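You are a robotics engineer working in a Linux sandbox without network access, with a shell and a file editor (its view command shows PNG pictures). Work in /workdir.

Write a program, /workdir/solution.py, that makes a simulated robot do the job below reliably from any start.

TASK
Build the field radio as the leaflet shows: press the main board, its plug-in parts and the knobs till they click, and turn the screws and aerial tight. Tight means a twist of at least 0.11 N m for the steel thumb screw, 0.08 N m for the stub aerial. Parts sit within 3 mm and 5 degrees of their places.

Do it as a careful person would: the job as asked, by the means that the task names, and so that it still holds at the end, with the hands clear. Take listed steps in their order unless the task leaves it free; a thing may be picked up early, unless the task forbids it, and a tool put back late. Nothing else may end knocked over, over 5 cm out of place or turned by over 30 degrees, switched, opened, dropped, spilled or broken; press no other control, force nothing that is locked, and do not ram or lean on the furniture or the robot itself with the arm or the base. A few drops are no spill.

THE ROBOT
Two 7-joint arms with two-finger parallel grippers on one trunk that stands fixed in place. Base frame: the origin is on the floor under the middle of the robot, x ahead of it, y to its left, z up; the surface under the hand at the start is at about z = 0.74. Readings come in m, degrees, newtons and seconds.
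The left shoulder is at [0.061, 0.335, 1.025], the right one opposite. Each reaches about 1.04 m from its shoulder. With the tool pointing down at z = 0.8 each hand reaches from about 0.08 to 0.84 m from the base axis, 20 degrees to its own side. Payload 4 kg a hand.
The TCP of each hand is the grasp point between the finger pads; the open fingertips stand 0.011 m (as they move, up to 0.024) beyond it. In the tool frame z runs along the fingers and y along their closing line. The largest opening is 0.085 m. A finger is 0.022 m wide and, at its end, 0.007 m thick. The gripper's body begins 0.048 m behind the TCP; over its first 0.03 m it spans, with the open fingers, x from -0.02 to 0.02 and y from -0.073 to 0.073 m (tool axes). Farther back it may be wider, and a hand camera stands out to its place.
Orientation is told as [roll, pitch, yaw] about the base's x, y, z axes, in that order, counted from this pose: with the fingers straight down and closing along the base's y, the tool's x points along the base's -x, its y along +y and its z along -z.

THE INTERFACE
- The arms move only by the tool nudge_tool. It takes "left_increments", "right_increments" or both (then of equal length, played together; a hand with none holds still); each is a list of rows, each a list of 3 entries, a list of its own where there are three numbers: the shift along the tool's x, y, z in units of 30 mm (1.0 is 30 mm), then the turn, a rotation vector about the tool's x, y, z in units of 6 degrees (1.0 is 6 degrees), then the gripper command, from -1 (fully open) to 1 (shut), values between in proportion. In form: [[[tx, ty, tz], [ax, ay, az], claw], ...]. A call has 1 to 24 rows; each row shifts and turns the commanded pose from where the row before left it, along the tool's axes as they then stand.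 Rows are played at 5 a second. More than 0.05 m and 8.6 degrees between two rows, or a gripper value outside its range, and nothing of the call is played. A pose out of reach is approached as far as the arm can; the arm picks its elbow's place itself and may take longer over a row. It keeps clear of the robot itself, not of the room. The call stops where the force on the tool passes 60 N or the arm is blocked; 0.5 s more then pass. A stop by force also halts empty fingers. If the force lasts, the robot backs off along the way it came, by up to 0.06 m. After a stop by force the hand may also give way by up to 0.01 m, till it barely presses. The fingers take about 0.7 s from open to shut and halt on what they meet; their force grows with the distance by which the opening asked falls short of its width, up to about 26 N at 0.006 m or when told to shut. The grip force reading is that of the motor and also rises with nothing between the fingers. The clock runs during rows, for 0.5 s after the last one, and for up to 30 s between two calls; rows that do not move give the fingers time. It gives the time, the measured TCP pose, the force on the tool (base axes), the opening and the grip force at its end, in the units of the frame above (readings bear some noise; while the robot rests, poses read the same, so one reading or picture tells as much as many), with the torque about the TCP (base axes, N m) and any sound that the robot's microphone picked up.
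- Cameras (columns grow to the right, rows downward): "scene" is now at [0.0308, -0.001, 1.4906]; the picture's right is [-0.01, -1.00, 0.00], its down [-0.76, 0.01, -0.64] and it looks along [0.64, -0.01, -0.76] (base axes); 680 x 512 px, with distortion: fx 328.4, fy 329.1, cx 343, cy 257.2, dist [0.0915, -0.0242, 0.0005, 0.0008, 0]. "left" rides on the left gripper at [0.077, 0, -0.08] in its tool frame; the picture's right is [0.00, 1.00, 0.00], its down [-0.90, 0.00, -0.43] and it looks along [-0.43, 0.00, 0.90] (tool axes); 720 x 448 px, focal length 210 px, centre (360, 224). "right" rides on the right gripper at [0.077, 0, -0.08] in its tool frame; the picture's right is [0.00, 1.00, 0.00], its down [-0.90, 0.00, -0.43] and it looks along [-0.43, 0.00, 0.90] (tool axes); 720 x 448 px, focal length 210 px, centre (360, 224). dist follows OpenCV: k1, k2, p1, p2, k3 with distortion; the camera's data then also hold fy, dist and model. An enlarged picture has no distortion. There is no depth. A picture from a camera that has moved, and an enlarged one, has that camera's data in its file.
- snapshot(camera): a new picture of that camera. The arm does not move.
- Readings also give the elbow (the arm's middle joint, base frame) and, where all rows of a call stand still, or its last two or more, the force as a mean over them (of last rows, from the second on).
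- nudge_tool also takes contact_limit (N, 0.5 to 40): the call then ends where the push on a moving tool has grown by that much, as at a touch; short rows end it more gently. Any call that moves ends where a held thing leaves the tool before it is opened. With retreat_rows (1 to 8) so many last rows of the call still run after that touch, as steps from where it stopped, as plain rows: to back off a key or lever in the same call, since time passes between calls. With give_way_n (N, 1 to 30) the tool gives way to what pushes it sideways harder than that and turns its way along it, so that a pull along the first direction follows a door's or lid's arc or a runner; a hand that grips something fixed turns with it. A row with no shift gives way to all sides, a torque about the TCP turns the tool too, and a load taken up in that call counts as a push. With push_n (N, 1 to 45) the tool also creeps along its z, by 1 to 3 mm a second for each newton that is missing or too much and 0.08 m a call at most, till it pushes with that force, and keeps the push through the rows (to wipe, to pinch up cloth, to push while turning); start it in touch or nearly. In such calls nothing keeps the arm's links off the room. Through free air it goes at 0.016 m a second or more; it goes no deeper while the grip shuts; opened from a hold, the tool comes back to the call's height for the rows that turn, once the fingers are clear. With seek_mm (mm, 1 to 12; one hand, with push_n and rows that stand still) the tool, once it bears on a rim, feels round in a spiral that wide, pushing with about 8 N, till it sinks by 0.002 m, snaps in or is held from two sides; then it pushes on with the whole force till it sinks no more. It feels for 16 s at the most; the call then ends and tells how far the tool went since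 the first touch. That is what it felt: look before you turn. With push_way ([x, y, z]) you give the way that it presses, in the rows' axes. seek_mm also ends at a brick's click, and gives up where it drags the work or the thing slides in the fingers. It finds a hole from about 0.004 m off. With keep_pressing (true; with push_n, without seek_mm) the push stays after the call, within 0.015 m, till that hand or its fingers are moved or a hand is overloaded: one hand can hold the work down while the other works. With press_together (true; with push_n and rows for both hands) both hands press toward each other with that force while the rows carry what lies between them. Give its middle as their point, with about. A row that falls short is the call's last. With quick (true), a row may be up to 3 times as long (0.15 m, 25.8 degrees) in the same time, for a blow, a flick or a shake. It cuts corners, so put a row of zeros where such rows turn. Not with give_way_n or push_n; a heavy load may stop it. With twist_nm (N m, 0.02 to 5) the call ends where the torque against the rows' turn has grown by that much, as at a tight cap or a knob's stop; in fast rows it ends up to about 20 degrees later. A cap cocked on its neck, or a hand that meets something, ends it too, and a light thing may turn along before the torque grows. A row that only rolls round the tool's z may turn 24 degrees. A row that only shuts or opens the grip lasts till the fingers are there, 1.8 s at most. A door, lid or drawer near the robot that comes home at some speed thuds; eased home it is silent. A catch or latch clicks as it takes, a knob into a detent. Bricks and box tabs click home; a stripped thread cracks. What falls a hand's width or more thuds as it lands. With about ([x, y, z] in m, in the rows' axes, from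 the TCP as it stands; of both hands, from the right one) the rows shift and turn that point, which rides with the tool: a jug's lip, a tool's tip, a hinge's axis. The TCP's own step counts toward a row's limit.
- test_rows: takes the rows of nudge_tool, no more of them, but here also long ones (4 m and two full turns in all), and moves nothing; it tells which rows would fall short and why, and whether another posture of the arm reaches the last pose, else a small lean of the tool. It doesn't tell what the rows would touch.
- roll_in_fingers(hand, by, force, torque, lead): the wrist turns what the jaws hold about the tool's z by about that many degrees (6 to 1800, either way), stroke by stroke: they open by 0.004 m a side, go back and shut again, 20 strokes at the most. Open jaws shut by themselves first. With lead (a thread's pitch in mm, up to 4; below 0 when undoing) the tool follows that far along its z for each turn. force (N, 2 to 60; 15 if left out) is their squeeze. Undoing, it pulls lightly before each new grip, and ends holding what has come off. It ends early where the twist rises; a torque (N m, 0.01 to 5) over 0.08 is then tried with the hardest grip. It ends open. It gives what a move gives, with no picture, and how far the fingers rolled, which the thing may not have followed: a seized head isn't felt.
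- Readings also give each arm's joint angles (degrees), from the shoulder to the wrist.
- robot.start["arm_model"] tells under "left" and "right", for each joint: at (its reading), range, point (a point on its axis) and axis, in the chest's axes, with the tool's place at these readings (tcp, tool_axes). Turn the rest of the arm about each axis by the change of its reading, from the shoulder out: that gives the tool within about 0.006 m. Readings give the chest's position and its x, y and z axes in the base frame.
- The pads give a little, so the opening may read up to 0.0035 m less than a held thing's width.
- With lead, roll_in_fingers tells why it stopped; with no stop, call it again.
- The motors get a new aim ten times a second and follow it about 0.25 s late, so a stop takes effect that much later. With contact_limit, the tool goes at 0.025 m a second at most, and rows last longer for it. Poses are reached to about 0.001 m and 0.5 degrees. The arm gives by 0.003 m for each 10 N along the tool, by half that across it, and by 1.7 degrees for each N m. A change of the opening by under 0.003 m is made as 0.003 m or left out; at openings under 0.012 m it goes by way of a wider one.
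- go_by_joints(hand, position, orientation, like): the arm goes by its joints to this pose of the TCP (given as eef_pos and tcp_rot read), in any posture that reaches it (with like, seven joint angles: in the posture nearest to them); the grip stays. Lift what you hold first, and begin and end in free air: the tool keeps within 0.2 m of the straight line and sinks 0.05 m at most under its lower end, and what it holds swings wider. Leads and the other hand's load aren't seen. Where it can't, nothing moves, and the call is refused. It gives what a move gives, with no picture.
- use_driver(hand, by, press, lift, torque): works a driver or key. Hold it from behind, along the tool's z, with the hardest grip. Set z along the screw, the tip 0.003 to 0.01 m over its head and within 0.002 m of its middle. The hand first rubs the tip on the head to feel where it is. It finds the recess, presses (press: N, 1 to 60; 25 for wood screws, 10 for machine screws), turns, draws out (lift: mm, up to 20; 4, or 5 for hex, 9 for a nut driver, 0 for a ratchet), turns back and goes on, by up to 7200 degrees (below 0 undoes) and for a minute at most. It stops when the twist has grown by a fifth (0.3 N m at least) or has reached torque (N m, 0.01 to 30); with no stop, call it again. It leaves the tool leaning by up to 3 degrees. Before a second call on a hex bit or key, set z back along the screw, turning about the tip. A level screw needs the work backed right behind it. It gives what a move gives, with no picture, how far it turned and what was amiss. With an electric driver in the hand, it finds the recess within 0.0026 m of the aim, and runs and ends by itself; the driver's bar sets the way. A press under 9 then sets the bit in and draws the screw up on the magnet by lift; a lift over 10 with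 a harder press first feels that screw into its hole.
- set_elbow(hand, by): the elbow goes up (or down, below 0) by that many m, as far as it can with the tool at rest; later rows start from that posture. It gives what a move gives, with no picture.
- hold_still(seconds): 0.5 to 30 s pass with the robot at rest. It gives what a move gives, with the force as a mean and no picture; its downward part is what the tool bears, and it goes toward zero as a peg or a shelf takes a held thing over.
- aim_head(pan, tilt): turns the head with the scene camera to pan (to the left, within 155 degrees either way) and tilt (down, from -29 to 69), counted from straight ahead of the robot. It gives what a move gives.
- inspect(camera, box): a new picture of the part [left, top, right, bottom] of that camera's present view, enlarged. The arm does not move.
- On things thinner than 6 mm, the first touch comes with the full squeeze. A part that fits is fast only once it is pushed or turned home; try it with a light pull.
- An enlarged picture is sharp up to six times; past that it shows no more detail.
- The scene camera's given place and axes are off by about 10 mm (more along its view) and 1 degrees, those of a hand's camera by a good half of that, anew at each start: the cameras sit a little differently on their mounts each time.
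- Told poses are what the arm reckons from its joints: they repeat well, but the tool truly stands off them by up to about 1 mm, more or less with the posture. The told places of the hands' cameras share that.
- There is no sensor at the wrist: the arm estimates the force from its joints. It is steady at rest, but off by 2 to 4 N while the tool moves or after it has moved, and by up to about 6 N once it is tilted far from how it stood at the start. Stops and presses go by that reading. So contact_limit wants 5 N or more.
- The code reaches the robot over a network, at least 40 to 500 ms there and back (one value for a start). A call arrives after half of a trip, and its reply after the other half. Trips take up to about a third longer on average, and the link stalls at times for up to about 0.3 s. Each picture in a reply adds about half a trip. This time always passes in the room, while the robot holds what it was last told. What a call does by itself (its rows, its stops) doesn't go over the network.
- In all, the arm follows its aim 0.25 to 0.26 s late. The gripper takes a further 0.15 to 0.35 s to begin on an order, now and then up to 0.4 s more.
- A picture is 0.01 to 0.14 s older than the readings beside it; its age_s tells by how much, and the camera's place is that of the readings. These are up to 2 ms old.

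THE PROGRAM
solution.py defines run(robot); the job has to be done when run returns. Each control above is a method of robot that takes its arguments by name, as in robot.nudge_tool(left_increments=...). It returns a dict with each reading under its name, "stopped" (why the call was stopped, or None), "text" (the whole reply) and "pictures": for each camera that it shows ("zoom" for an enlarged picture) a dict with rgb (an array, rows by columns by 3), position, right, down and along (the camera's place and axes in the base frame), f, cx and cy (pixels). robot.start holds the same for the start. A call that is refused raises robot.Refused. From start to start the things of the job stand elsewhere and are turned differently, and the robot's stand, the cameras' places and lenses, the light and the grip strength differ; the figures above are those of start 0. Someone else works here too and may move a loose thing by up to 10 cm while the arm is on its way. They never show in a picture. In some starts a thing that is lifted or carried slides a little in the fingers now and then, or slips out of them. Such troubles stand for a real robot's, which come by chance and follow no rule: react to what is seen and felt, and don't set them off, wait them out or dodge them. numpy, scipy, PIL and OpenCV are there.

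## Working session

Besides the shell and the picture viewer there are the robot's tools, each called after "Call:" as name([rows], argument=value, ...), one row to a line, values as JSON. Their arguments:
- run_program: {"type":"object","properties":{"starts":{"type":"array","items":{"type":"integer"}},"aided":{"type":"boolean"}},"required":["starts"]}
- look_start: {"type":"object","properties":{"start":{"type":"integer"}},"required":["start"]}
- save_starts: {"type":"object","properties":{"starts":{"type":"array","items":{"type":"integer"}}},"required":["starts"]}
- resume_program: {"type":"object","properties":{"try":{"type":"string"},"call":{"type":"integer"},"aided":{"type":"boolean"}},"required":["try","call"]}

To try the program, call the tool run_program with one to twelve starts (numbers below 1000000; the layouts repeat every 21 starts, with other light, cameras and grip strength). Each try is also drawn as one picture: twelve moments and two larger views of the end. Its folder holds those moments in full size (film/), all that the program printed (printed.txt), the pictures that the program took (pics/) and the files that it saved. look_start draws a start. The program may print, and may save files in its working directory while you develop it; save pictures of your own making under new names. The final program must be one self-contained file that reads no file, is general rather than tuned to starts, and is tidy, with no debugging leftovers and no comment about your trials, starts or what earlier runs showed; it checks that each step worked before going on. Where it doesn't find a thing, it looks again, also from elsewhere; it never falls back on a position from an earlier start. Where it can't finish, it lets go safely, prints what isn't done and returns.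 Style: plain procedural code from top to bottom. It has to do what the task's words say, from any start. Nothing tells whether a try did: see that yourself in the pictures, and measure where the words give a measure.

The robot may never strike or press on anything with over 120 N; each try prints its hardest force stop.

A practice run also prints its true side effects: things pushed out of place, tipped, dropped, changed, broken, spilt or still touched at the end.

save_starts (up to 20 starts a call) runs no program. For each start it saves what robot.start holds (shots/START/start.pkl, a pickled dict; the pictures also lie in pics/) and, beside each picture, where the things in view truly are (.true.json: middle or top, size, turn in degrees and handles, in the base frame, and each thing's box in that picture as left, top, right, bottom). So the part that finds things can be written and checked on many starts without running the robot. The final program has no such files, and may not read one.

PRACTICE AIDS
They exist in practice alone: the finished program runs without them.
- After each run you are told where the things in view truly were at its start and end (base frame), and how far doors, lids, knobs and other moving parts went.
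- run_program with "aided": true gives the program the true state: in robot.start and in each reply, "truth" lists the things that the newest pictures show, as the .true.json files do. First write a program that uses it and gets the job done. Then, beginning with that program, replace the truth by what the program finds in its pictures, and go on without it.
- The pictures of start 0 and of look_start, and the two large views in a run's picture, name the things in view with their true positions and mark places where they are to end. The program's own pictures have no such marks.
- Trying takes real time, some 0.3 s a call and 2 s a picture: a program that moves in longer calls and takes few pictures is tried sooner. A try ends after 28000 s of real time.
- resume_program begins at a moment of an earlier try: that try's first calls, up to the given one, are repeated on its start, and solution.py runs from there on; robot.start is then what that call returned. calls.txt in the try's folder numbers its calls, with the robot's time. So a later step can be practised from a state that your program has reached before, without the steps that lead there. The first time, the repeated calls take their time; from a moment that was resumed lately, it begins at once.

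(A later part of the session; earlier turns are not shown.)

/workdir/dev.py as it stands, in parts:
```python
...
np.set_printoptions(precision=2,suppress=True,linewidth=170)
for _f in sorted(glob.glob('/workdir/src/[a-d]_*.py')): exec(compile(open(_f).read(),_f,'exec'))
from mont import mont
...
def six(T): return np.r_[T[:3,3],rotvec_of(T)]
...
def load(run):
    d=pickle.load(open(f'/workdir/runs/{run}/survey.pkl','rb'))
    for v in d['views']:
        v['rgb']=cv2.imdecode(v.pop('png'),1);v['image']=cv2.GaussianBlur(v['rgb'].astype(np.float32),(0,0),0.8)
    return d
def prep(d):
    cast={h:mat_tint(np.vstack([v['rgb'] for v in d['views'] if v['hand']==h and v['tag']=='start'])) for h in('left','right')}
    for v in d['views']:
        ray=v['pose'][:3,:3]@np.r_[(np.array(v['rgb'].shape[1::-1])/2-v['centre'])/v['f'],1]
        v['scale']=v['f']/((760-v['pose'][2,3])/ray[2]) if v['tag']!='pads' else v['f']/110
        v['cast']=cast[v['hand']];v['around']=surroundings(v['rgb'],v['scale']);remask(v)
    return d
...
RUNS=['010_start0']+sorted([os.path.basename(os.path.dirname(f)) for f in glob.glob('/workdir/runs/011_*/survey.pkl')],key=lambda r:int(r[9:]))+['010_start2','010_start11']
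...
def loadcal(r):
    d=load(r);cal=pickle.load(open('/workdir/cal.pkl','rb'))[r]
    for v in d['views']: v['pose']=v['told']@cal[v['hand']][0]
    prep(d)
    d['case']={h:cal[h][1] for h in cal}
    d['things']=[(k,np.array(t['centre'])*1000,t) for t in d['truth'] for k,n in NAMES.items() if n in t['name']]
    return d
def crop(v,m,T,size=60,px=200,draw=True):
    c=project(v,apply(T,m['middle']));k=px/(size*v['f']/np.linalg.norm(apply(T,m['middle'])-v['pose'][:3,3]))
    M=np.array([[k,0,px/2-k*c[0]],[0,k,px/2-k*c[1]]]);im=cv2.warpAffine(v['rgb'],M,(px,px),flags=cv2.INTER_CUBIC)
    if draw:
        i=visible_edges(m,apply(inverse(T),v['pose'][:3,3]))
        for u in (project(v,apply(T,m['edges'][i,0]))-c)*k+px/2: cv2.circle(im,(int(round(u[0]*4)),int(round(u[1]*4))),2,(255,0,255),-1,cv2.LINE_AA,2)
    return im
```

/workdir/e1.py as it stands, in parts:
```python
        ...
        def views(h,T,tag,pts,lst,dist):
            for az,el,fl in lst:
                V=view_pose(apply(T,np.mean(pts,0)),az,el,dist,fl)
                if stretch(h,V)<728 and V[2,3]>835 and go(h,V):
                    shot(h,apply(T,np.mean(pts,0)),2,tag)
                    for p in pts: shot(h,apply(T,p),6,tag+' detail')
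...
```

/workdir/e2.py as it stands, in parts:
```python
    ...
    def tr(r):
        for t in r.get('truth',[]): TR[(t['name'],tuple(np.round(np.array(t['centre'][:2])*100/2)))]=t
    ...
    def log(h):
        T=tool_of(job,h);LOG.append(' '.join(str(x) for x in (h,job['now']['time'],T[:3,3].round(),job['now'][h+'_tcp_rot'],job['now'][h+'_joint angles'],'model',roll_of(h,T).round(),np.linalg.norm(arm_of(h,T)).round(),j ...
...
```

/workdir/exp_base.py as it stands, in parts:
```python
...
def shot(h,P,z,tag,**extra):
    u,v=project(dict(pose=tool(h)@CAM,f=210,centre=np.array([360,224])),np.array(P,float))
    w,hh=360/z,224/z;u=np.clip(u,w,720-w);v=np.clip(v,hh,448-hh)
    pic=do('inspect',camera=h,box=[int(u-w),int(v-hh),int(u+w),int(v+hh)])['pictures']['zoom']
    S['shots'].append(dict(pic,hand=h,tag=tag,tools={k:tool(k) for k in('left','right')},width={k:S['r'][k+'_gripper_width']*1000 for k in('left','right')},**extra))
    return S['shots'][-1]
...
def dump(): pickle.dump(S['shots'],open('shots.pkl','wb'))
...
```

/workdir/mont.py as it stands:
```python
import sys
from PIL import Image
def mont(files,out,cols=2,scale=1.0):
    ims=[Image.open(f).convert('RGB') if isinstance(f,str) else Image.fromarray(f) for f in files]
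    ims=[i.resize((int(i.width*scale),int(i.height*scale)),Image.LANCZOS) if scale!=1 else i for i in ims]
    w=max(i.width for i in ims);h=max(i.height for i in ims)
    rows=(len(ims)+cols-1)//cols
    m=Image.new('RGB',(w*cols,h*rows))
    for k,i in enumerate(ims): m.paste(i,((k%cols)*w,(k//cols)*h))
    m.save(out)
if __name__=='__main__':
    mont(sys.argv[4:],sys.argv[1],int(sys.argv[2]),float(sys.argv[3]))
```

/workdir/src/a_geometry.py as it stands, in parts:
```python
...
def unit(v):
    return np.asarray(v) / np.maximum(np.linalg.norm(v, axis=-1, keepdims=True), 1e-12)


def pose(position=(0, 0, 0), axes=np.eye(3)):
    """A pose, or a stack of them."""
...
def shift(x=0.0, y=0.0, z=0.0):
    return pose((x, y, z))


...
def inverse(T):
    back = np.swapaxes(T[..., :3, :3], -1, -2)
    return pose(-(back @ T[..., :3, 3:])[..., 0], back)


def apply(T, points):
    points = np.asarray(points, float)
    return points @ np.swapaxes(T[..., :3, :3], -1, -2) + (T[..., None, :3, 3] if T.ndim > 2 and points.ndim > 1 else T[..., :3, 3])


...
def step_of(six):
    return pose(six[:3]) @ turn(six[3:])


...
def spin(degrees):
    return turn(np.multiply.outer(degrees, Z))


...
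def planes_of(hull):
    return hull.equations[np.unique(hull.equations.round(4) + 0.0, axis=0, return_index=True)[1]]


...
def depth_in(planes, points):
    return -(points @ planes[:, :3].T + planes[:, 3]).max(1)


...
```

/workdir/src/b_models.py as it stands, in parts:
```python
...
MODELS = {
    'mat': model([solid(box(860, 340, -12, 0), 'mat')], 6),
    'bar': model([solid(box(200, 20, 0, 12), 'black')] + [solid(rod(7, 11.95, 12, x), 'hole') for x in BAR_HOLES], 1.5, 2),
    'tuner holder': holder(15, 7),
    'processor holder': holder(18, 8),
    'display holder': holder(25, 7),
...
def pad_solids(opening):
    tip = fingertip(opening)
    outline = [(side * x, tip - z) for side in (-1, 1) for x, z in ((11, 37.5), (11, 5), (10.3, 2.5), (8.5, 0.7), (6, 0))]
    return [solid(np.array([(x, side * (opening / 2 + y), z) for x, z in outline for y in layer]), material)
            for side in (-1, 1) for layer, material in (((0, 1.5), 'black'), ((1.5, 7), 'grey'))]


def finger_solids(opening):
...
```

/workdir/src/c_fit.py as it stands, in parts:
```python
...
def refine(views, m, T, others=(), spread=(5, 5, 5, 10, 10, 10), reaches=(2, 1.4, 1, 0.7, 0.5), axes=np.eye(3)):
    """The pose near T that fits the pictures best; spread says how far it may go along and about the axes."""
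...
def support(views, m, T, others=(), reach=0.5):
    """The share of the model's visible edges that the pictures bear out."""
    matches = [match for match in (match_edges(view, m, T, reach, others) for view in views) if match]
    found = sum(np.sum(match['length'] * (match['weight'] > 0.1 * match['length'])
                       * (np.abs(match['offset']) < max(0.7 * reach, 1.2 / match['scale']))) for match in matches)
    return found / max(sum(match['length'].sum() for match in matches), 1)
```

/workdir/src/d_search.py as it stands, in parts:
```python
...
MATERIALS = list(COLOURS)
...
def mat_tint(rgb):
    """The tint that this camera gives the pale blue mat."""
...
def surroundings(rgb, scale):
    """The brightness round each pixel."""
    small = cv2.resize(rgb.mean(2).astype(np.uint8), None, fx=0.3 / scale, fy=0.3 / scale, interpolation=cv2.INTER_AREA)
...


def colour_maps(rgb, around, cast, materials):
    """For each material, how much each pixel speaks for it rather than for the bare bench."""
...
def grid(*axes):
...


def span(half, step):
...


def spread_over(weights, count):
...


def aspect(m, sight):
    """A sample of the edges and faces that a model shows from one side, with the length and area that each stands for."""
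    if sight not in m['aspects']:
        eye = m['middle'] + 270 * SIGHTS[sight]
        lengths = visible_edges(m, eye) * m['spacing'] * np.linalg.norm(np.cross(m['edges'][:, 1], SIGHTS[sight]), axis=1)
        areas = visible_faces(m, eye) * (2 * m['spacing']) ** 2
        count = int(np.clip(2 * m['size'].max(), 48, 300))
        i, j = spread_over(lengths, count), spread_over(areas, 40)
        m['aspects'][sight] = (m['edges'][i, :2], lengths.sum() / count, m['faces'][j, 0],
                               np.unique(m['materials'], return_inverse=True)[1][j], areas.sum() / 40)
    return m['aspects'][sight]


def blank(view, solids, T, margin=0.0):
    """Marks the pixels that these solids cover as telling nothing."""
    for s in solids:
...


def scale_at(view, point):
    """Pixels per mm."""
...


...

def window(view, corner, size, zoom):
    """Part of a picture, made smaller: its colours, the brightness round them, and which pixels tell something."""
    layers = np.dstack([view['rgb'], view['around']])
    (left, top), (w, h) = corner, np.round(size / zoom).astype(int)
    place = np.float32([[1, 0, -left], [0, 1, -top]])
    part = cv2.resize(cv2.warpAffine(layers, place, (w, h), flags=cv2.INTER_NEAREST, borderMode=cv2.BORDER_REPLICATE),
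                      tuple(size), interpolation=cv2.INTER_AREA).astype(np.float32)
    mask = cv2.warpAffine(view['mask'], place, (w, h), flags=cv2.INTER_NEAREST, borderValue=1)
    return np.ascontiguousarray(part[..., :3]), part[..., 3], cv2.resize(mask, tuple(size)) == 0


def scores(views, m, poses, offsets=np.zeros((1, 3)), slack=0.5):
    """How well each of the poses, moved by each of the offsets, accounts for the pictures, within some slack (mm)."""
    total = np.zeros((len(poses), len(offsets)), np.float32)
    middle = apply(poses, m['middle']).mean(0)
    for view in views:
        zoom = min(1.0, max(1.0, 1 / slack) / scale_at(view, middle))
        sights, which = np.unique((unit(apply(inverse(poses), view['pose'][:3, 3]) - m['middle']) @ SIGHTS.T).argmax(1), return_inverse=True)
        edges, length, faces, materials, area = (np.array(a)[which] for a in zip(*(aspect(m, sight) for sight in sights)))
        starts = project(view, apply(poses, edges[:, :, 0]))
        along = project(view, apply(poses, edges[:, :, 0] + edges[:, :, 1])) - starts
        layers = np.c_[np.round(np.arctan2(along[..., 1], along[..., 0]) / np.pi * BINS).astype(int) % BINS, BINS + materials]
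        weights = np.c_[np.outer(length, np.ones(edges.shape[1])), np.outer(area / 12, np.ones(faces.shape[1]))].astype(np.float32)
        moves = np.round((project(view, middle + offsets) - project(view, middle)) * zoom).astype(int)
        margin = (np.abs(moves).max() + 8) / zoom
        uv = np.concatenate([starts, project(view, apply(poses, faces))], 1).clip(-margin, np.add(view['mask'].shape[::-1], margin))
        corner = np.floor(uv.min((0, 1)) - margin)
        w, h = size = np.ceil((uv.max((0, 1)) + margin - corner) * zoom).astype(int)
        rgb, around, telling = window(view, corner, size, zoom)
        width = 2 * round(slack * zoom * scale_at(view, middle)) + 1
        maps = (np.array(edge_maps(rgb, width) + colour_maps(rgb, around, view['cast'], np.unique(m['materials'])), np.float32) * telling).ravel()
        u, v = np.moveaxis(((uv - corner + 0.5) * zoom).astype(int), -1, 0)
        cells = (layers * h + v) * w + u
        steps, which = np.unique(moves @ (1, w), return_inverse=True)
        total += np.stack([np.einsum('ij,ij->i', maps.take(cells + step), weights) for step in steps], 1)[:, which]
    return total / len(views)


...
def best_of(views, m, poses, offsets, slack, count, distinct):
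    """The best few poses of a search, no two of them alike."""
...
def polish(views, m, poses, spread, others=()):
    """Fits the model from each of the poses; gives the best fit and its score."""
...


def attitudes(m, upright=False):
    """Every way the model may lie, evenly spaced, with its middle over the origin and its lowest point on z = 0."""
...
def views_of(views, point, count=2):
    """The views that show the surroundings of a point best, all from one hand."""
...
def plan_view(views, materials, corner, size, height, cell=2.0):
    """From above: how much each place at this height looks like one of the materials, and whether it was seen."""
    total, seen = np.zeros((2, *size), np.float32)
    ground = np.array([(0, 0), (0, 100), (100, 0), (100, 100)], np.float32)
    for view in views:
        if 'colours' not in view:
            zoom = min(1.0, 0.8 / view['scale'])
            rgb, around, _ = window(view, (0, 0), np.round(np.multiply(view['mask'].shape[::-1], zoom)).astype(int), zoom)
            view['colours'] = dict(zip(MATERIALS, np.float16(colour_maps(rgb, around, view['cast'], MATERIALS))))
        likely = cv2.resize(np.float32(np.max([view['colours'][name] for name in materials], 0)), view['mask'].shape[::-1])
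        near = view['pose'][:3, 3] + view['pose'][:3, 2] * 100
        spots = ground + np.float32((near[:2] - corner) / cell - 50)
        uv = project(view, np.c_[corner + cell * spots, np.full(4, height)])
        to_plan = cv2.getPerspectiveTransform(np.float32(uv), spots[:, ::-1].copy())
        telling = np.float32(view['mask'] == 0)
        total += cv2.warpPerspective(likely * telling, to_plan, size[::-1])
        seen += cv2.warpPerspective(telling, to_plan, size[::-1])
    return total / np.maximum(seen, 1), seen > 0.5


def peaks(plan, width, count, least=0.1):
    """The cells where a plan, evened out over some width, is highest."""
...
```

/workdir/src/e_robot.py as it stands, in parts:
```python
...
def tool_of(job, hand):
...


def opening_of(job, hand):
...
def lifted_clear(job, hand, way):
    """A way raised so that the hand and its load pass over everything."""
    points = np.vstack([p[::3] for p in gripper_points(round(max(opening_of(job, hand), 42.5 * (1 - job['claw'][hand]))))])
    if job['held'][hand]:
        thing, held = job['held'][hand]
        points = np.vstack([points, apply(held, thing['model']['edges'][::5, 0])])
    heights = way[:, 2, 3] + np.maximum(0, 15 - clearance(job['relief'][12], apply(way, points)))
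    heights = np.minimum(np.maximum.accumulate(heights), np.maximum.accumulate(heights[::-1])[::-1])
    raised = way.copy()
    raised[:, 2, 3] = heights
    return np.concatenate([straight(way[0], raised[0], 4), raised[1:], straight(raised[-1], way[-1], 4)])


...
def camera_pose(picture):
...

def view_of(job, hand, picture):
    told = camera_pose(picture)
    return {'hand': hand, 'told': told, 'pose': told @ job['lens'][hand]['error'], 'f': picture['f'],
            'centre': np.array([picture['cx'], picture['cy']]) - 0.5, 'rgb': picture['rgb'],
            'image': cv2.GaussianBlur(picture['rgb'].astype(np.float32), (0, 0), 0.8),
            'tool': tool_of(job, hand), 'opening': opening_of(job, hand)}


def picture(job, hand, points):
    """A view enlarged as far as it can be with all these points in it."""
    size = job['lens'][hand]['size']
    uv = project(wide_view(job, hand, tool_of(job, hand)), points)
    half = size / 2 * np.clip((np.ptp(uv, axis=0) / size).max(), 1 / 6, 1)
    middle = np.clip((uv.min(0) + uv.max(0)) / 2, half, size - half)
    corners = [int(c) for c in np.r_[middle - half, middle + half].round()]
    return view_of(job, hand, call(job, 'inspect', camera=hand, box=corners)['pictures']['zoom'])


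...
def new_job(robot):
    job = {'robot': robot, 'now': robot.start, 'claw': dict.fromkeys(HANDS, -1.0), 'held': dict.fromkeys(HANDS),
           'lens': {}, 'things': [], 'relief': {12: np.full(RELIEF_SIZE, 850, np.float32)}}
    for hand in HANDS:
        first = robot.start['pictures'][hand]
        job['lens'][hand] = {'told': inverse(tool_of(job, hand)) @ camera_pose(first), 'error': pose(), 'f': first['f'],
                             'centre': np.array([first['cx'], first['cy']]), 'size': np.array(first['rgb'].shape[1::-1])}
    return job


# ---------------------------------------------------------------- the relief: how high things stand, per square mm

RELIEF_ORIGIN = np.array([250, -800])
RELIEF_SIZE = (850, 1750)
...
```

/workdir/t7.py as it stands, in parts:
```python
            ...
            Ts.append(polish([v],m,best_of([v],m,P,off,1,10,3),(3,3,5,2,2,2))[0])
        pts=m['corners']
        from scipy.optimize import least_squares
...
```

View /workdir/v/a.png

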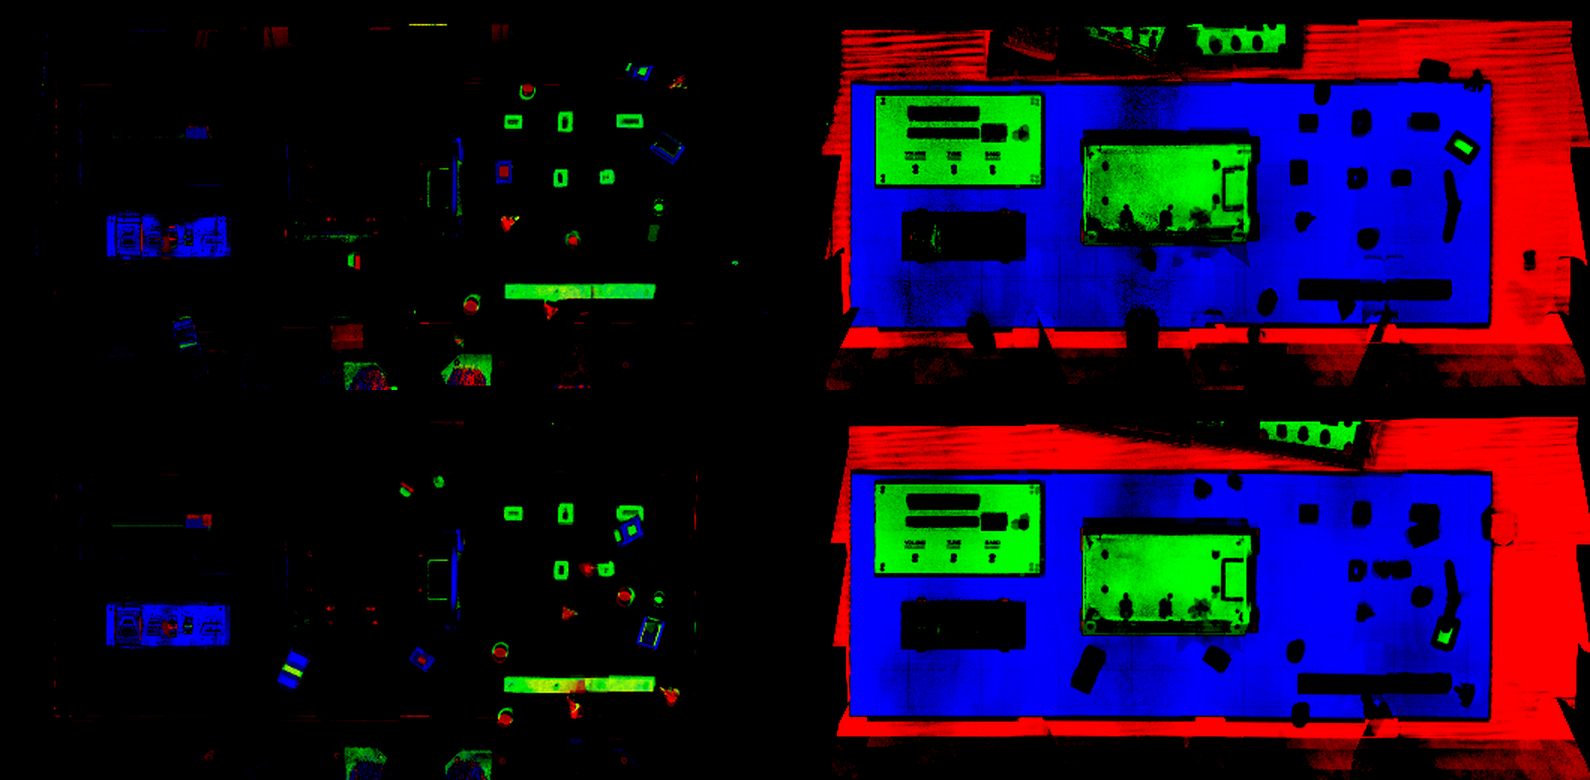

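```bash
cd /workdir && python - <<'E'
s=open('/workdir/src/d_search.py').read()
s=s.replace("spread_over(areas, 40)","spread_over(areas, count)").replace("[1][j], areas.sum() / 40)","[1][j], 2 * np.sqrt(areas.sum()) / count)")
s=s.replace("np.outer(area / 12,","np.outer(area,").replace("with the length and area that each stands for","each with its weight")
s=s.replace("np.clip(2 * m['size'].max(), 48, 300)","np.clip(1.6 * m['size'].max(), 44, 300)")
s=s.replace("""            view['colours'] = dict(zip(MATERIALS, np.float16(colour_maps(rgb, around, view['cast'], MATERIALS))))
""","""            view['colours'] = dict(zip(MATERIALS, np.float16(colour_maps(rgb, around, view['cast'], MATERIALS))))
            view['colours']['corners'] = corner_map(rgb)
""")
s=s.replace('''def window(view''','''def corner_map(image):
    """Where edges of several directions meet, as they do on things but not in the wood's grain."""
    level = np.log(cv2.GaussianBlur(image, (0, 0), 0.6) + 30)
    gx, gy = (cv2.Sobel(level, -1, *d, scale=1 / 8) for d in ((1, 0), (0, 1)))
    xx, xy, yy = (cv2.GaussianBlur(np.sum(a * b, 2), (0, 0), 4) for a, b in ((gx, gx), (gx, gy), (gy, gy)))
    weaker = np.sqrt(((xx + yy) / 2 - np.hypot((xx - yy) / 2, xy)).clip(0))
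    return (weaker / 0.025 - 0.5).clip(-0.5, 1.5)


def window(view''')
open('/workdir/src/d_search.py','w').write(s)
E
python t7.py | sed 's/np.float64//g' | awk '{print $1,$2,$(NF-3),$(NF-2),$(NF-1),$NF}' | paste - - 
```

```text
010_start0 left [(0.71), (0.71)] 0.71 1.4	010_start0 right [(0.76), (0.81)] 0.77 1.3
011_start1 left [(0.76), (0.73)] 0.74 1.2	011_start1 right [(0.67), (0.8)] 0.72 1.2
011_start3 left [(0.73), (0.68)] 0.76 1.3	011_start3 right [(0.75), (0.74)] 0.75 1.3
011_start4 left [(0.78), (0.75)] 0.76 1.4	011_start4 right [(0.79), (0.79)] 0.64 1.3
011_start5 left [(0.84), (0.77)] 0.79 1.4	011_start5 right [(0.79), (0.82)] 0.77 1.3
011_start6 left [(0.51), (0.43)] 0.43 1.3	011_start6 right [(0.56), (0.44)] 0.66 1.4
011_start7 left [(0.78), (0.79)] 0.77 1.3	011_start7 right [(0.82), (0.82)] 0.76 1.4
011_start8 left [(0.79), (0.78)] 0.79 1.3	011_start8 right [(0.68), (0.74)] 0.62 1.3
011_start9 left [(0.79), (0.78)] 0.76 1.2	011_start9 right [(0.64), (0.76)] 0.7 1.3
011_start10 left [(0.79), (0.62)] 0.74 1.4	011_start10 right [(0.68), (0.8)] 0.77 1.2
011_start12 left [(0.72), (0.73)] 0.8 1.3	011_start12 right [(0.68), (0.84)] 0.79 1.3
011_start13 left [(0.76), (0.77)] 0.78 1.2	011_start13 right [(0.78), (0.81)] 0.77 1.3
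011_start14 left [(0.84), (0.79)] 0.8 1.3	011_start14 right [(0.58), (0.72)] 0.69 1.3
010_start2 left [(0.84), (0.77)] 0.74 1.4	010_start2 right [(0.63), (0.71)] 0.77 1.2
010_start11 left [(0.79), (0.63)] 0.76 1.4	010_start11 right [(0.74), (0.56)] 0.79 1.3
```

```bash
cd /workdir && cat > t8.py <<'E'
from dev import *
m=MODELS['case'];ims=[]
d=prep(load('011_start6'));C=pose(d['C'])@spin(-90)
D=step_of(np.array([-0.46,-4.6,-5.21,0.37,-0.35,0.52]));Ct=C@step_of(np.array([0.58,-1.53,0,0.23,-0.1,-0.31]))
for v in [v for v in d['views'] if v['tag']=='case'][:2]:
    G=v['told']@inverse(D)@inverse(v['told'])@Ct;G=refine([v],m,G,reaches=(1,.7,.5))
    print('good',six(inverse(C)@G),scores([v],m,G[None],slack=1),scores([v],m,G[None]),support([v],m,G))
    P=pose(grid([0],[0],span(18,3)))[:,None]@C@spin(span(2,1));P=P.reshape(-1,4,4);off=grid(span(21,1.5),span(21,1.5),[0])
    for T in best_of([v],m,P,off,1,10,3):
        T2=refine([v],m,T,(),(3,3,5,2,2,2),(1.6,1,.6))
        print(six(inverse(C)@T),scores([v],m,T[None],slack=1)[0],six(inverse(C)@T2),scores([v],m,T2[None])[0],round(support([v],m,T2),2))
E
python t8.py
```

```text
good [ 8.29  0.41 -2.19  0.47 -0.33  0.34] [[1826.35]] [[1664.42]] 0.7835082691207588
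[12.  0. -9.  0.  0.  0.] [1462.15] [ 12.79  -0.19 -10.5   -0.47  -1.16   0.03] [857.83] 0.28
[ 12.   0. -12.   0.   0.   1.] [1027.63] [ 12.09  -0.12 -11.91  -1.62   0.24   0.42] [425.2] 0.3
[10.5  0.  -6.   0.   0.   1. ] [1742.19] [11.16 -0.62 -6.    0.35 -0.95  0.75] [1319.05] 0.51
[ 13.5   0.  -15.    0.    0.    0. ] [794.91] [ 13.49  -0.18 -14.14   0.68   0.78   0.05] [500.04] 0.26
[ 15.   -1.5 -15.    0.    0.    1. ] [909.49] [ 14.74  -1.66 -14.78   0.89   0.02   1.26] [411.83] 0.24
[ 13.5   1.5 -12.    0.    0.   -1. ] [1045.79] [ 13.92   1.64 -11.69  -0.07  -0.12  -0.84] [568.97] 0.22
[13.5 -1.5 -9.   0.   0.   1. ] [1353.65] [14.08 -1.66 -8.46 -0.08 -0.1   0.31] [1061.6] 0.4
[ 15.    1.5 -12.    0.    0.    1. ] [1084.91] [ 14.75   1.16 -11.33   0.35  -0.49   0.91] [728.77] 0.24
[ 9.   1.5 -6.   0.   0.   0. ] [1540.98] [ 8.9   1.69 -6.46  0.05 -0.64  0.2 ] [821.12] 0.39
[10.5  1.5 -9.   0.   0.  -1. ] [1210.33] [10.29  1.05 -8.92 -0.31  0.73 -0.71] [630.52] 0.29
good [-7.11 -3.47 -2.39 -0.23  0.06  0.29] [[1728.32]] [[1581.02]] 0.7680965659580898
[-10.5  -4.5  -9.    0.    0.    0. ] [1420.99] [-9.66 -5.07 -7.17 -0.32 -0.08  0.3 ] [1103.3] 0.43
[-12.  -3. -12.   0.   0.   0.] [1053.06] [-11.59  -3.44 -11.69   0.19   0.15   0.26] [601.05] 0.31
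[-9.  -4.5 -6.   0.   0.   0. ] [1639.87] [-9.28 -5.02 -6.98 -0.33  0.17  0.24] [1084.64] 0.42
[-10.5  -3.   -6.    0.    0.   -1. ] [1411.78] [-10.64  -3.01  -6.34   0.85   0.55  -1.01] [858.98] 0.32
[-10.5  -1.5  -9.    0.    0.   -1. ] [1282.45] [-10.31  -1.83  -8.99  -0.28   0.34  -0.73] [718.76] 0.27
[-13.5  -4.5 -15.    0.    0.    0. ] [812.84] [-13.3   -4.32 -14.77   0.54   0.21   0.21] [339.71] 0.28
[-10.5  -4.5 -12.    0.    0.    1. ] [1134.7] [-10.4   -4.69 -11.53  -0.71   0.17   1.01] [692.62] 0.28
[-7.5 -3.  -9.   0.   0.   0. ] [1362.7] [ -7.2   -2.76 -10.03   0.7    0.75  -0.1 ] [705.83] 0.39
[-7.5 -1.5 -6.   0.   0.   0. ] [1387.08] [-6.93 -2.06 -6.77 -0.23  0.35  0.33] [818.07] 0.53
[-15.  -3. -15.   0.   0.  -1.] [726.79] [-14.99  -2.94 -14.09  -0.85   0.34  -1.06] [404.69] 0.21
```

```bash
cd /workdir && cat >> src/d_search.py <<'E'


def home_in(views, m, T, reach):
    """The pose of a large upright thing that stands within reach (mm) of T, and its score."""
    for step in (reach / 7, max(1.0, reach / 20), 1.0):
        ray = unit(T[:3, 3] - views[0]['pose'][:3, 3])
        poses = (pose(np.outer(span(min(8 * step, 20), min(2 * step, 5)), ray))[:, None] @ T @ spin(span(1.8 * step, 0.6 * step))).reshape(-1, 4, 4)
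        found = best_of(views, m, poses, grid(span(7 * step, step), span(7 * step, step), [0]), step, 4, 2)
        T = found[0]
    return polish(views, m, found, (3, 3, 5, 2, 2, 2))
E
python - <<'E'
s=open('/workdir/t7.py').read()
a=s.index("            P=pose(grid");b=s.index("        pts=m['corners']")
s=s[:a]+"            Ts.append(home_in([v],m,pose(np.random.uniform(-8,8,3))@C@spin(np.random.uniform(-2,2)),28)[0])\n"+s[b:]
open('/workdir/t7.py','w').write(s)
E
python t7.py | sed 's/np.float64//g' | awk '{print $1,$2,$(NF-3),$(NF-2),$(NF-1),$NF}' | paste - - 
```

```text
010_start0 left [(0.66), (0.7)] 0.71 1.2	010_start0 right [(0.76), (0.73)] 0.77 1.1
011_start1 left [(0.75), (0.75)] 0.74 1.1	011_start1 right [(0.77), (0.82)] 0.72 1.1
011_start3 left [(0.78), (0.76)] 0.76 1.2	011_start3 right [(0.77), (0.79)] 0.75 1.1
011_start4 left [(0.78), (0.76)] 0.76 1.0	011_start4 right [(0.66), (0.79)] 0.69 1.1
011_start5 left [(0.84), (0.79)] 0.79 1.1	011_start5 right [(0.79), (0.82)] 0.77 1.1
011_start6 left [(0.8), (0.78)] 0.75 1.0	011_start6 right [(0.69), (0.62)] 0.65 1.1
011_start7 left [(0.79), (0.78)] 0.77 1.0	011_start7 right [(0.84), (0.78)] 0.78 1.0
011_start8 left [(0.83), (0.77)] 0.79 0.9	011_start8 right [(0.73), (0.75)] 0.62 1.0
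011_start9 left [(0.79), (0.75)] 0.76 1.0	011_start9 right [(0.75), (0.78)] 0.7 1.0
011_start10 left [(0.82), (0.78)] 0.74 1.1	011_start10 right [(0.71), (0.81)] 0.76 1.0
011_start12 left [(0.82), (0.8)] 0.8 0.9	011_start12 right [(0.82), (0.84)] 0.79 0.9
011_start13 left [(0.82), (0.79)] 0.78 0.9	011_start13 right [(0.8), (0.8)] 0.77 0.9
011_start14 left [(0.84), (0.8)] 0.8 1.0	011_start14 right [(0.72), (0.73)] 0.69 1.0
010_start2 left [(0.84), (0.77)] 0.74 1.1	010_start2 right [(0.76), (0.8)] 0.77 0.8
010_start11 left [(0.7), (0.81)] 0.76 1.0	010_start11 right [(0.74), (0.79)] 0.78 1.0
```

```bash
cd /workdir && python - <<'E'
s=open('/workdir/src/e_robot.py').read()
a=s.index("\n\n# ---------------------------------------------------------------- the relief")
s=s[:a]
s=s.replace("""def view_of(job, hand, picture):
    told = camera_pose(picture)
    return {'hand': hand, 'told': told, 'pose': told @ job['lens'][hand]['error'], 'f': picture['f'],
            'centre': np.array([picture['cx'], picture['cy']]) - 0.5, 'rgb': picture['rgb'],
            'image': cv2.GaussianBlur(picture['rgb'].astype(np.float32), (0, 0), 0.8),
            'tool': tool_of(job, hand), 'opening': opening_of(job, hand)}
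""","""def view_of(job, hand, shot, point):
    \"\"\"A picture of what lies round a point, made ready for searching and fitting.\"\"\"
    told, lens = camera_pose(shot), job['lens'][hand]
    view = {'hand': hand, 'told': told, 'pose': told @ lens['error'], 'f': shot['f'], 'cast': lens['cast'],
            'centre': np.array([shot['cx'], shot['cy']]) - 0.5, 'rgb': shot['rgb'],
            'image': cv2.GaussianBlur(shot['rgb'].astype(np.float32), (0, 0), 0.8),
            'tool': tool_of(job, hand), 'opening': opening_of(job, hand)}
    view['scale'] = scale_at(view, point)
    view['around'] = surroundings(view['rgb'], view['scale'])
    mask_fingers(view)
    return view


def mask_fingers(view):
    view['mask'] = np.zeros(view['rgb'].shape[:2], np.uint8)
    blank(view, pad_solids(view['opening']) + finger_solids(view['opening']), view['tool'], view['f'] / 120)
""")
s=s.replace("['pictures']['zoom'])\n","['pictures']['zoom'], points.mean(0))\n")
s=s.replace("""           'lens': {}, 'things': [], 'relief': {12: np.full(RELIEF_SIZE, 850, np.float32)}}""","""           'lens': {}, 'things': [], 'ground': np.full(PLAN_SIZE, TABLE + 150, np.float32)}
    update_relief(job)""")
s=s.replace("""'size': np.array(first['rgb'].shape[1::-1])}""","""'size': np.array(first['rgb'].shape[1::-1]),
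                             'cast': mat_tint(first['rgb'])}""")
s=s.replace("job['relief'][12]","job['padded relief']")
open('/workdir/src/e_robot.py','w').write(s)
E
cat > src/d_world.py <<'E'


# ---------------------------------------------------------------- the relief: how high things stand, per square mm

TABLE = 740
PLAN_CORNER = np.array([250, -800])
PLAN_SIZE = (850, 1750)


def cells_of(points):
    cell = (np.asarray(points)[..., :2] - PLAN_CORNER + 0.5).astype(int)
    return cell[..., 0].clip(0, PLAN_SIZE[0] - 1), cell[..., 1].clip(0, PLAN_SIZE[1] - 1)


def clearance(relief, points):
    """How far the lowest of the points stays above the relief."""
    return (points[..., 2] - relief[cells_of(points)]).min(-1)


def upright_crossing(planes, xy):
    """The heights between which plumb lines run inside a convex shape."""
    slope = np.where(np.abs(planes[:, 2]) < 1e-6, 1e-6, planes[:, 2])
    z = -(xy @ planes[:, :2].T + planes[:, 3]) / slope
    return np.where(slope < 0, z, -np.inf).max(1), np.where(slope > 0, z, np.inf).min(1)


def imprint(m, T):
    """The cells under a model, with the height of its top over each."""
    parts = []
    for s, (outer, inner, _, _) in zip(m['solids'], m['shapes']):
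        corners = apply(T, s['hull'].points)[:, :2]
        xy = grid(*(np.arange(np.floor(low), high + 1) for low, high in zip(corners.min(0), corners.max(0))))
        bottom, top = upright_crossing(outer @ inverse(T) - (0, 0, 0, 0.3), xy)
        if inner is not None:
            floor, rim = upright_crossing(inner @ inverse(T) + (0, 0, 0, 0.2), xy)
            top = np.where((floor < rim) & (rim > top - 0.7), floor - 0.6, top)
        parts.append(np.c_[xy, top][top > bottom])
    points = np.vstack(parts)
    return cells_of(points), points[:, 2].astype(np.float32) - 0.3


def new_thing(kind, T):
    thing = {'kind': kind, 'model': MODELS[kind], 'done': False}
    put(thing, T)
    return thing


def put(thing, T):
    """Notes where a thing is; None while it is in a hand or lost."""
    thing['pose'] = T
    thing['imprint'] = None if T is None else imprint(thing['model'], T)


def middle_of(thing):
    return apply(thing['pose'], thing['model']['middle'])


def standing(job, *but):
    return [thing for thing in job['things'] if thing['pose'] is not None and not any(thing is other for other in but)]


def named(job, kind):
    return [thing for thing in job['things'] if thing['kind'] == kind]


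def relief_of(job, *but):
    relief = job['ground'].copy()
    for thing in standing(job, *but):
        np.maximum.at(relief, *thing['imprint'])
    return relief


def padded(relief, by):
    return cv2.dilate(relief, cv2.getStructuringElement(cv2.MORPH_ELLIPSE, (2 * by + 1,) * 2))


def update_relief(job):
    job['padded relief'] = padded(relief_of(job), 12)
E
cat > src/f_scene.py <<'E'


# ---------------------------------------------------------------- finding the things

HOLDERS = [f'{kind} holder' for kind in ('tuner', 'processor', 'display', 'crystal', 'buzzer')]
COUNTS = {'screw': 4, 'knob': 3}
UPRIGHT = ['case', 'lid', 'board', 'bar'] + HOLDERS

# Things are sought group by group, the most striking first; each shows itself by these materials, over this width.
GROUPS = [{'lid': (['olive'], 150)}, {'board': (['green'], 90)}, {'bar': (['black'], 120)},
          {'battery': (['orange'], 50), 'display': (['screen', 'purple'], 35), 'processor': (['blue'], 35), 'tuner': (['red'], 30)},
          {**dict.fromkeys(HOLDERS + ['knob', 'buzzer', 'aerial'], (['black', 'corners'], 22))},
          {'shield': (['metal', 'corners'], 40), 'screw': (['metal', 'corners'], 22), 'crystal': (['metal', 'corners'], 22)}]
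SIGNS = {kind: signs for group in GROUPS for kind, signs in group.items()}


def halved(plan):
    return plan[::2, ::2]


def bench_plan(views, materials, height):
    return plan_view(views, materials, PLAN_CORNER, (PLAN_SIZE[0] // 2, PLAN_SIZE[1] // 2), height)


def find_mat(views):
    """Roughly where the mat lies, or None."""
    blue = np.uint8(bench_plan(views, ['mat'], TABLE + 12)[0] > 0.3)
    blue = cv2.morphologyEx(cv2.morphologyEx(blue, cv2.MORPH_OPEN, np.ones((3, 3))), cv2.MORPH_CLOSE, np.ones((25, 25)))
    outlines = cv2.findContours(blue, cv2.RETR_EXTERNAL, cv2.CHAIN_APPROX_SIMPLE)[0]
    if not outlines:
        return None
    corners = PLAN_CORNER + 2 * cv2.boxPoints(cv2.minAreaRect(max(outlines, key=cv2.contourArea)))[:, ::-1]
    short, long = sorted(np.diff(corners[:3], axis=0), key=np.linalg.norm)
    if np.abs(np.linalg.norm([long, short], axis=1) - MODELS['mat']['size'][:2]).max() > 50:
        return None
    return shift(*corners.mean(0), TABLE + 12) @ spin(np.degrees(np.arctan2(long[1], long[0])) % 180 - 180)


def lay_ground(job, views, mat):
    """The table with the mat on it; whatever else hides the table behind the mat's front edge counts as tall."""
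    ground = np.full(PLAN_SIZE, mat[2, 3] - 12, np.float32)
    cells, heights = imprint(MODELS['mat'], mat)
    ground[cells] = heights
    bare = np.uint8(cv2.blur(bench_plan(views, ['wood'], TABLE)[0], (3, 3)) > -0.3) | halved(padded(ground, 12) > mat[2, 3] - 6)
    bare = cv2.morphologyEx(cv2.morphologyEx(bare, cv2.MORPH_OPEN, np.ones((5, 5))), cv2.MORPH_CLOSE, np.ones((33, 33)))
    job['bench'] = cv2.resize(bare, PLAN_SIZE[::-1], interpolation=cv2.INTER_NEAREST) > 0
    ground[~job['bench'] & (np.arange(PLAN_SIZE[0]) > cells[0].min())[:, None]] += 300
    job['ground'], job['mat'] = ground, mat
    update_relief(job)


def spots_for(job, views, kind, count, area=True):
    """Places that look as if this kind of thing might lie there."""
    materials, width = SIGNS[kind]
    level = job['mat'][2, 3] + (20 if kind in ('lid', 'board') else 8)
    free = halved(job['bench'] & area & (padded(relief_of(job) - job['ground'], 1) < 1))
    plan = np.mean([bench_plan(views, [name], level)[0].clip(0) for name in materials], 0) * free
    return [np.r_[PLAN_CORNER + 2 * cell, level] for cell in peaks(plan, width / 2, count, 0.08)]


def fit_at(job, views, kind, spot):
    """The way a thing of this kind would best lie near a spot, with its score."""
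    m, seen = MODELS[kind], views_of(views, spot, 4 if kind in ('lid', 'board', 'bar') else 2)
    if not seen:
        return None, -np.inf
    poses = attitudes(m, kind in UPRIGHT or kind == 'aerial')
    floors = job['ground'][cells_of(spot + grid(span(20, 10), span(20, 10), [0]))].clip(max=job['mat'][2, 3])
    if m['size'][0] > 100:
        poses = shift(*spot[:2], floors.max() + 10 * (kind != 'bar')) @ poses
        return home_in(seen, m, best_of(seen, m, poses, grid(span(40, 5), span(40, 5), [0]), 4, 1, 0)[0], 14)
    offsets = grid(span(9, 3), span(9, 3), np.arange(0, np.ptp(floors) + 7, 5.9)[:3 - 2 * (kind in UPRIGHT)])
    if kind == 'aerial':
        offsets = grid(span(36, 3), span(36, 3), [0])
        poses = poses[:1]
    rough = best_of(seen, m, shift(*spot[:2], floors.min()) @ poses, offsets, 1.5, 6, 2.5)
    return polish(seen, m, rough, (3, 3, 1, 1, 1, 8) if kind in UPRIGHT or kind == 'aerial' else (3, 3, 3, 10, 10, 10))


def overlaps(job, kind, T):
    """Whether a thing at this pose would share its room with another one."""
    points = apply(T, MODELS[kind]['faces'][:, 0])
    for thing in standing(job):
        local = apply(inverse(thing['pose']), points)
        near = local[np.all(np.abs(local - thing['model']['middle']) < thing['model']['size'] / 2 + 1, axis=1)]
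        if len(near) > 0.1 * len(points) and thing['kind'] not in ('case', 'bar'):
            if np.sum(depth_in(planes_of(ConvexHull(thing['model']['corners'])), near) > -0.5) > 0.15 * len(points):
                return True
    return False


def missing(job, kind):
    return COUNTS.get(kind, 1) - sum(thing['pose'] is not None or thing.get('in hand', False) for thing in named(job, kind))


def note(job, kind, T):
    lost = [thing for thing in named(job, kind) if thing['pose'] is None and not thing.get('in hand')]
    if not lost:
        lost.append(new_thing(kind, None))
        job['things'] += lost
    put(lost[0], T)
    return lost[0]


def locate(job, views, area=True):
    """Finds in the views those things whose places aren't known."""
    for view in views:
        mask_fingers(view)
        for thing in standing(job):
            blank(view, thing['model']['solids'], thing['pose'])
    for strictness in (1.0, 0.7):
        for group in GROUPS:
            kinds = [kind for kind in group if missing(job, kind)]
            found, spots = [], {}
            for kind in kinds:
                alike = sum(missing(job, other) for other in kinds if SIGNS[other] == SIGNS[kind])
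                key = str(SIGNS[kind])
                spots[key] = spots[key] if key in spots else spots_for(job, views, kind, alike + (2 if strictness == 1 else 6) + alike // 2, area)
                found += [(*fit_at(job, views, kind, spot), kind) for spot in spots[key]]
            for T, score, kind in sorted(found, key=lambda item: -item[1]):
                if score > strictness * LEAST[kind] and missing(job, kind) and not overlaps(job, kind, T):
                    note(job, kind, T)['score'] = score
                    for view in views:
                        blank(view, MODELS[kind]['solids'], T)
            job['dbg'] = job.get('dbg', []) + found
    update_relief(job)
E
sed -i "s#'/workdir/src/\[a-d\]_\*.py'#'/workdir/src/[a-g]_*.py'#" dev.py
cat > t17.py <<'E'
from dev import *
import dev,time,sys,collections
dev.LEAST=collections.defaultdict(lambda:20)
def work(r):
    d=loadcal(r);sv=[v for v in d['views'] if v['tag']=='survey'];st=[v for v in d['views'] if v['tag']=='start'];t0=time.time()
    job={'things':[]}
    mat0=find_mat(st);mat=d['case']['left']@shift(0,-20,0);mat=shift(*mat[:3,3])@spin(-90)
    lay_ground(job,sv,mat);note(job,'case',d['case']['right'])
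    locate(job,sv)
    out=[f'{r} {time.time()-t0:.0f}s mat '+('None' if mat0 is None else str(six(inverse(mat)@mat0)[[0,1,5]]))]
    C=d['case']['right'];tr=[(k,c) for k,c,t in d['things']]+[(k,apply(C,p)) for k,p in zip(HOLDERS+['bar'],[(185,90,6),(255,90,6),(340,90,6),(250,15,6),(310,15,6),(275,-138,6)])]
    if not any(k=='aerial' for k,c in tr): tr.append(('aerial',apply(C,(380,-25,47))))
    rec=[]
    for k,c in tr:
        e=[np.linalg.norm(middle_of(t)-c) for t in named(job,k)]
        if not e or min(e)>5: out.append(f'MISS {k} {c.round()} {min(e,default=0):.0f}')
    for T,s,k in job['dbg']:
        if T is not None: rec.append((k,s,min([np.linalg.norm(apply(T,MODELS[k]['middle'])-c) for kk,c in tr if kk==k],default=-1),min([np.linalg.norm(apply(T,MODELS[k]['middle'])-c) for kk,c in tr])))
    print('; '.join(out),flush=True)
    ims=[crop(views_of([dict(v,mask=v['mask']*0) for v in sv],middle_of(t))[0],t['model'],t['pose'],52,130) for t in job['things'] if t['model']['size'].max()<60 and t['kind'] not in HOLDERS]
    return rec,ims,[(t['kind'],t['pose']) for t in job['things']],halved(relief_of(job))
if __name__=='__main__':
    from multiprocessing import Pool
    runs=[RUNS[int(i)] for i in sys.argv[1:]] or RUNS
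    res=Pool(2).map(work,runs,1);pickle.dump(dict(zip(runs,res)),open('loc.pkl','wb'))
    rec=sum([r[0] for r in res],[])
    for k in SIGNS:
        g=sorted(s for kk,s,e,o in rec if kk==k and 0<=e<5);b=sorted([(round(s),int(o<12)) for kk,s,e,o in rec if kk==k and e>=12])[::-1]
        print(k,len(g),'good',np.round(g[:4]),np.median(g).round() if g else 0,'bad on others',[s for s,o in b if o][:3],'bad on nothing',[s for s,o in b if not o][:3])
E
export OMP_NUM_THREADS=1 OPENBLAS_NUM_THREADS=1; python t17.py 3 7
```

```text
011_start8 29s mat [-0.02 -0.62 -0.18]; MISS screw [ 662. -193.  762.] 9; MISS screw [ 721. -221.  764.] 12; MISS display holder [ 789. -271.  760.] 6; MISS buzzer holder [ 715. -240.  760.] 6; MISS aerial [ 674. -309.  801.] 7
011_start4 29s mat [0.08 3.57 0.  ]; MISS battery [509. 320. 759.] 6; MISS screw [ 542. -167.  762.] 14; MISS screw [ 662. -114.  762.] 11; MISS screw [493. -45. 748.] 9
lid 2 good [617. 636.] 626.0 bad on others [] bad on nothing [113, 45]
board 3 good [801. 802. 860.] 802.0 bad on others [] bad on nothing []
bar 2 good [321. 322.] 321.0 bad on others [] bad on nothing [-32, -34]
battery 1 good [189.] 189.0 bad on others [] bad on nothing []
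display 2 good [179. 240.] 210.0 bad on others [] bad on nothing [-3, -8, -25]
processor 2 good [ 67. 191.] 129.0 bad on others [] bad on nothing []
tuner 2 good [ 76. 152.] 114.0 bad on others [] bad on nothing [-3, -11]
tuner holder 2 good [119. 132.] 125.0 bad on others [110, 110, 108] bad on nothing [13, 7, 3]
processor holder 2 good [147. 151.] 149.0 bad on others [123, 121, 116] bad on nothing [8, 1, 0]
display holder 2 good [168. 172.] 170.0 bad on others [88, 83, 83] bad on nothing [-2, -10, -18]
crystal holder 2 good [130. 131.] 131.0 bad on others [116, 105, 104] bad on nothing [24, 10, 5]
buzzer holder 1 good [110.] 110.0 bad on others [93, 92, 86] bad on nothing [9, 9, 8]
knob 6 good [109. 111. 114. 117.] 116.0 bad on others [87, 86, 83] bad on nothing [38, 31, -23]
buzzer 2 good [44. 81.] 62.0 bad on others [56, 54, 51] bad on nothing [49, 49, 20]
aerial 1 good [136.] 136.0 bad on others [] bad on nothing [10, 3, -3]
shield 2 good [ 71. 128.] 99.0 bad on others [] bad on nothing [22, 18, 15]
screw 3 good [50. 57. 58.] 57.0 bad on others [14, 4] bad on nothing [43, 17, -2]
crystal 2 good [46. 78.] 62.0 bad on others [47, 45, 39] bad on nothing [35, 12, -2]
```

```bash
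cd /workdir && cat > t18.py <<'E'
import pickle,sys,numpy as np
from mont import mont
res=pickle.load(open('loc.pkl','rb'));ims=[]
for r in list(res)[int(sys.argv[1]):int(sys.argv[2])]: ims+=(res[r][1]+[np.zeros((130,130,3),np.uint8)]*14)[:14]
mont(ims,'v/a.png',int(sys.argv[3]),float(sys.argv[4]))
E
python t18.py 0 2 7 1.7
```

```text
(no output)
```

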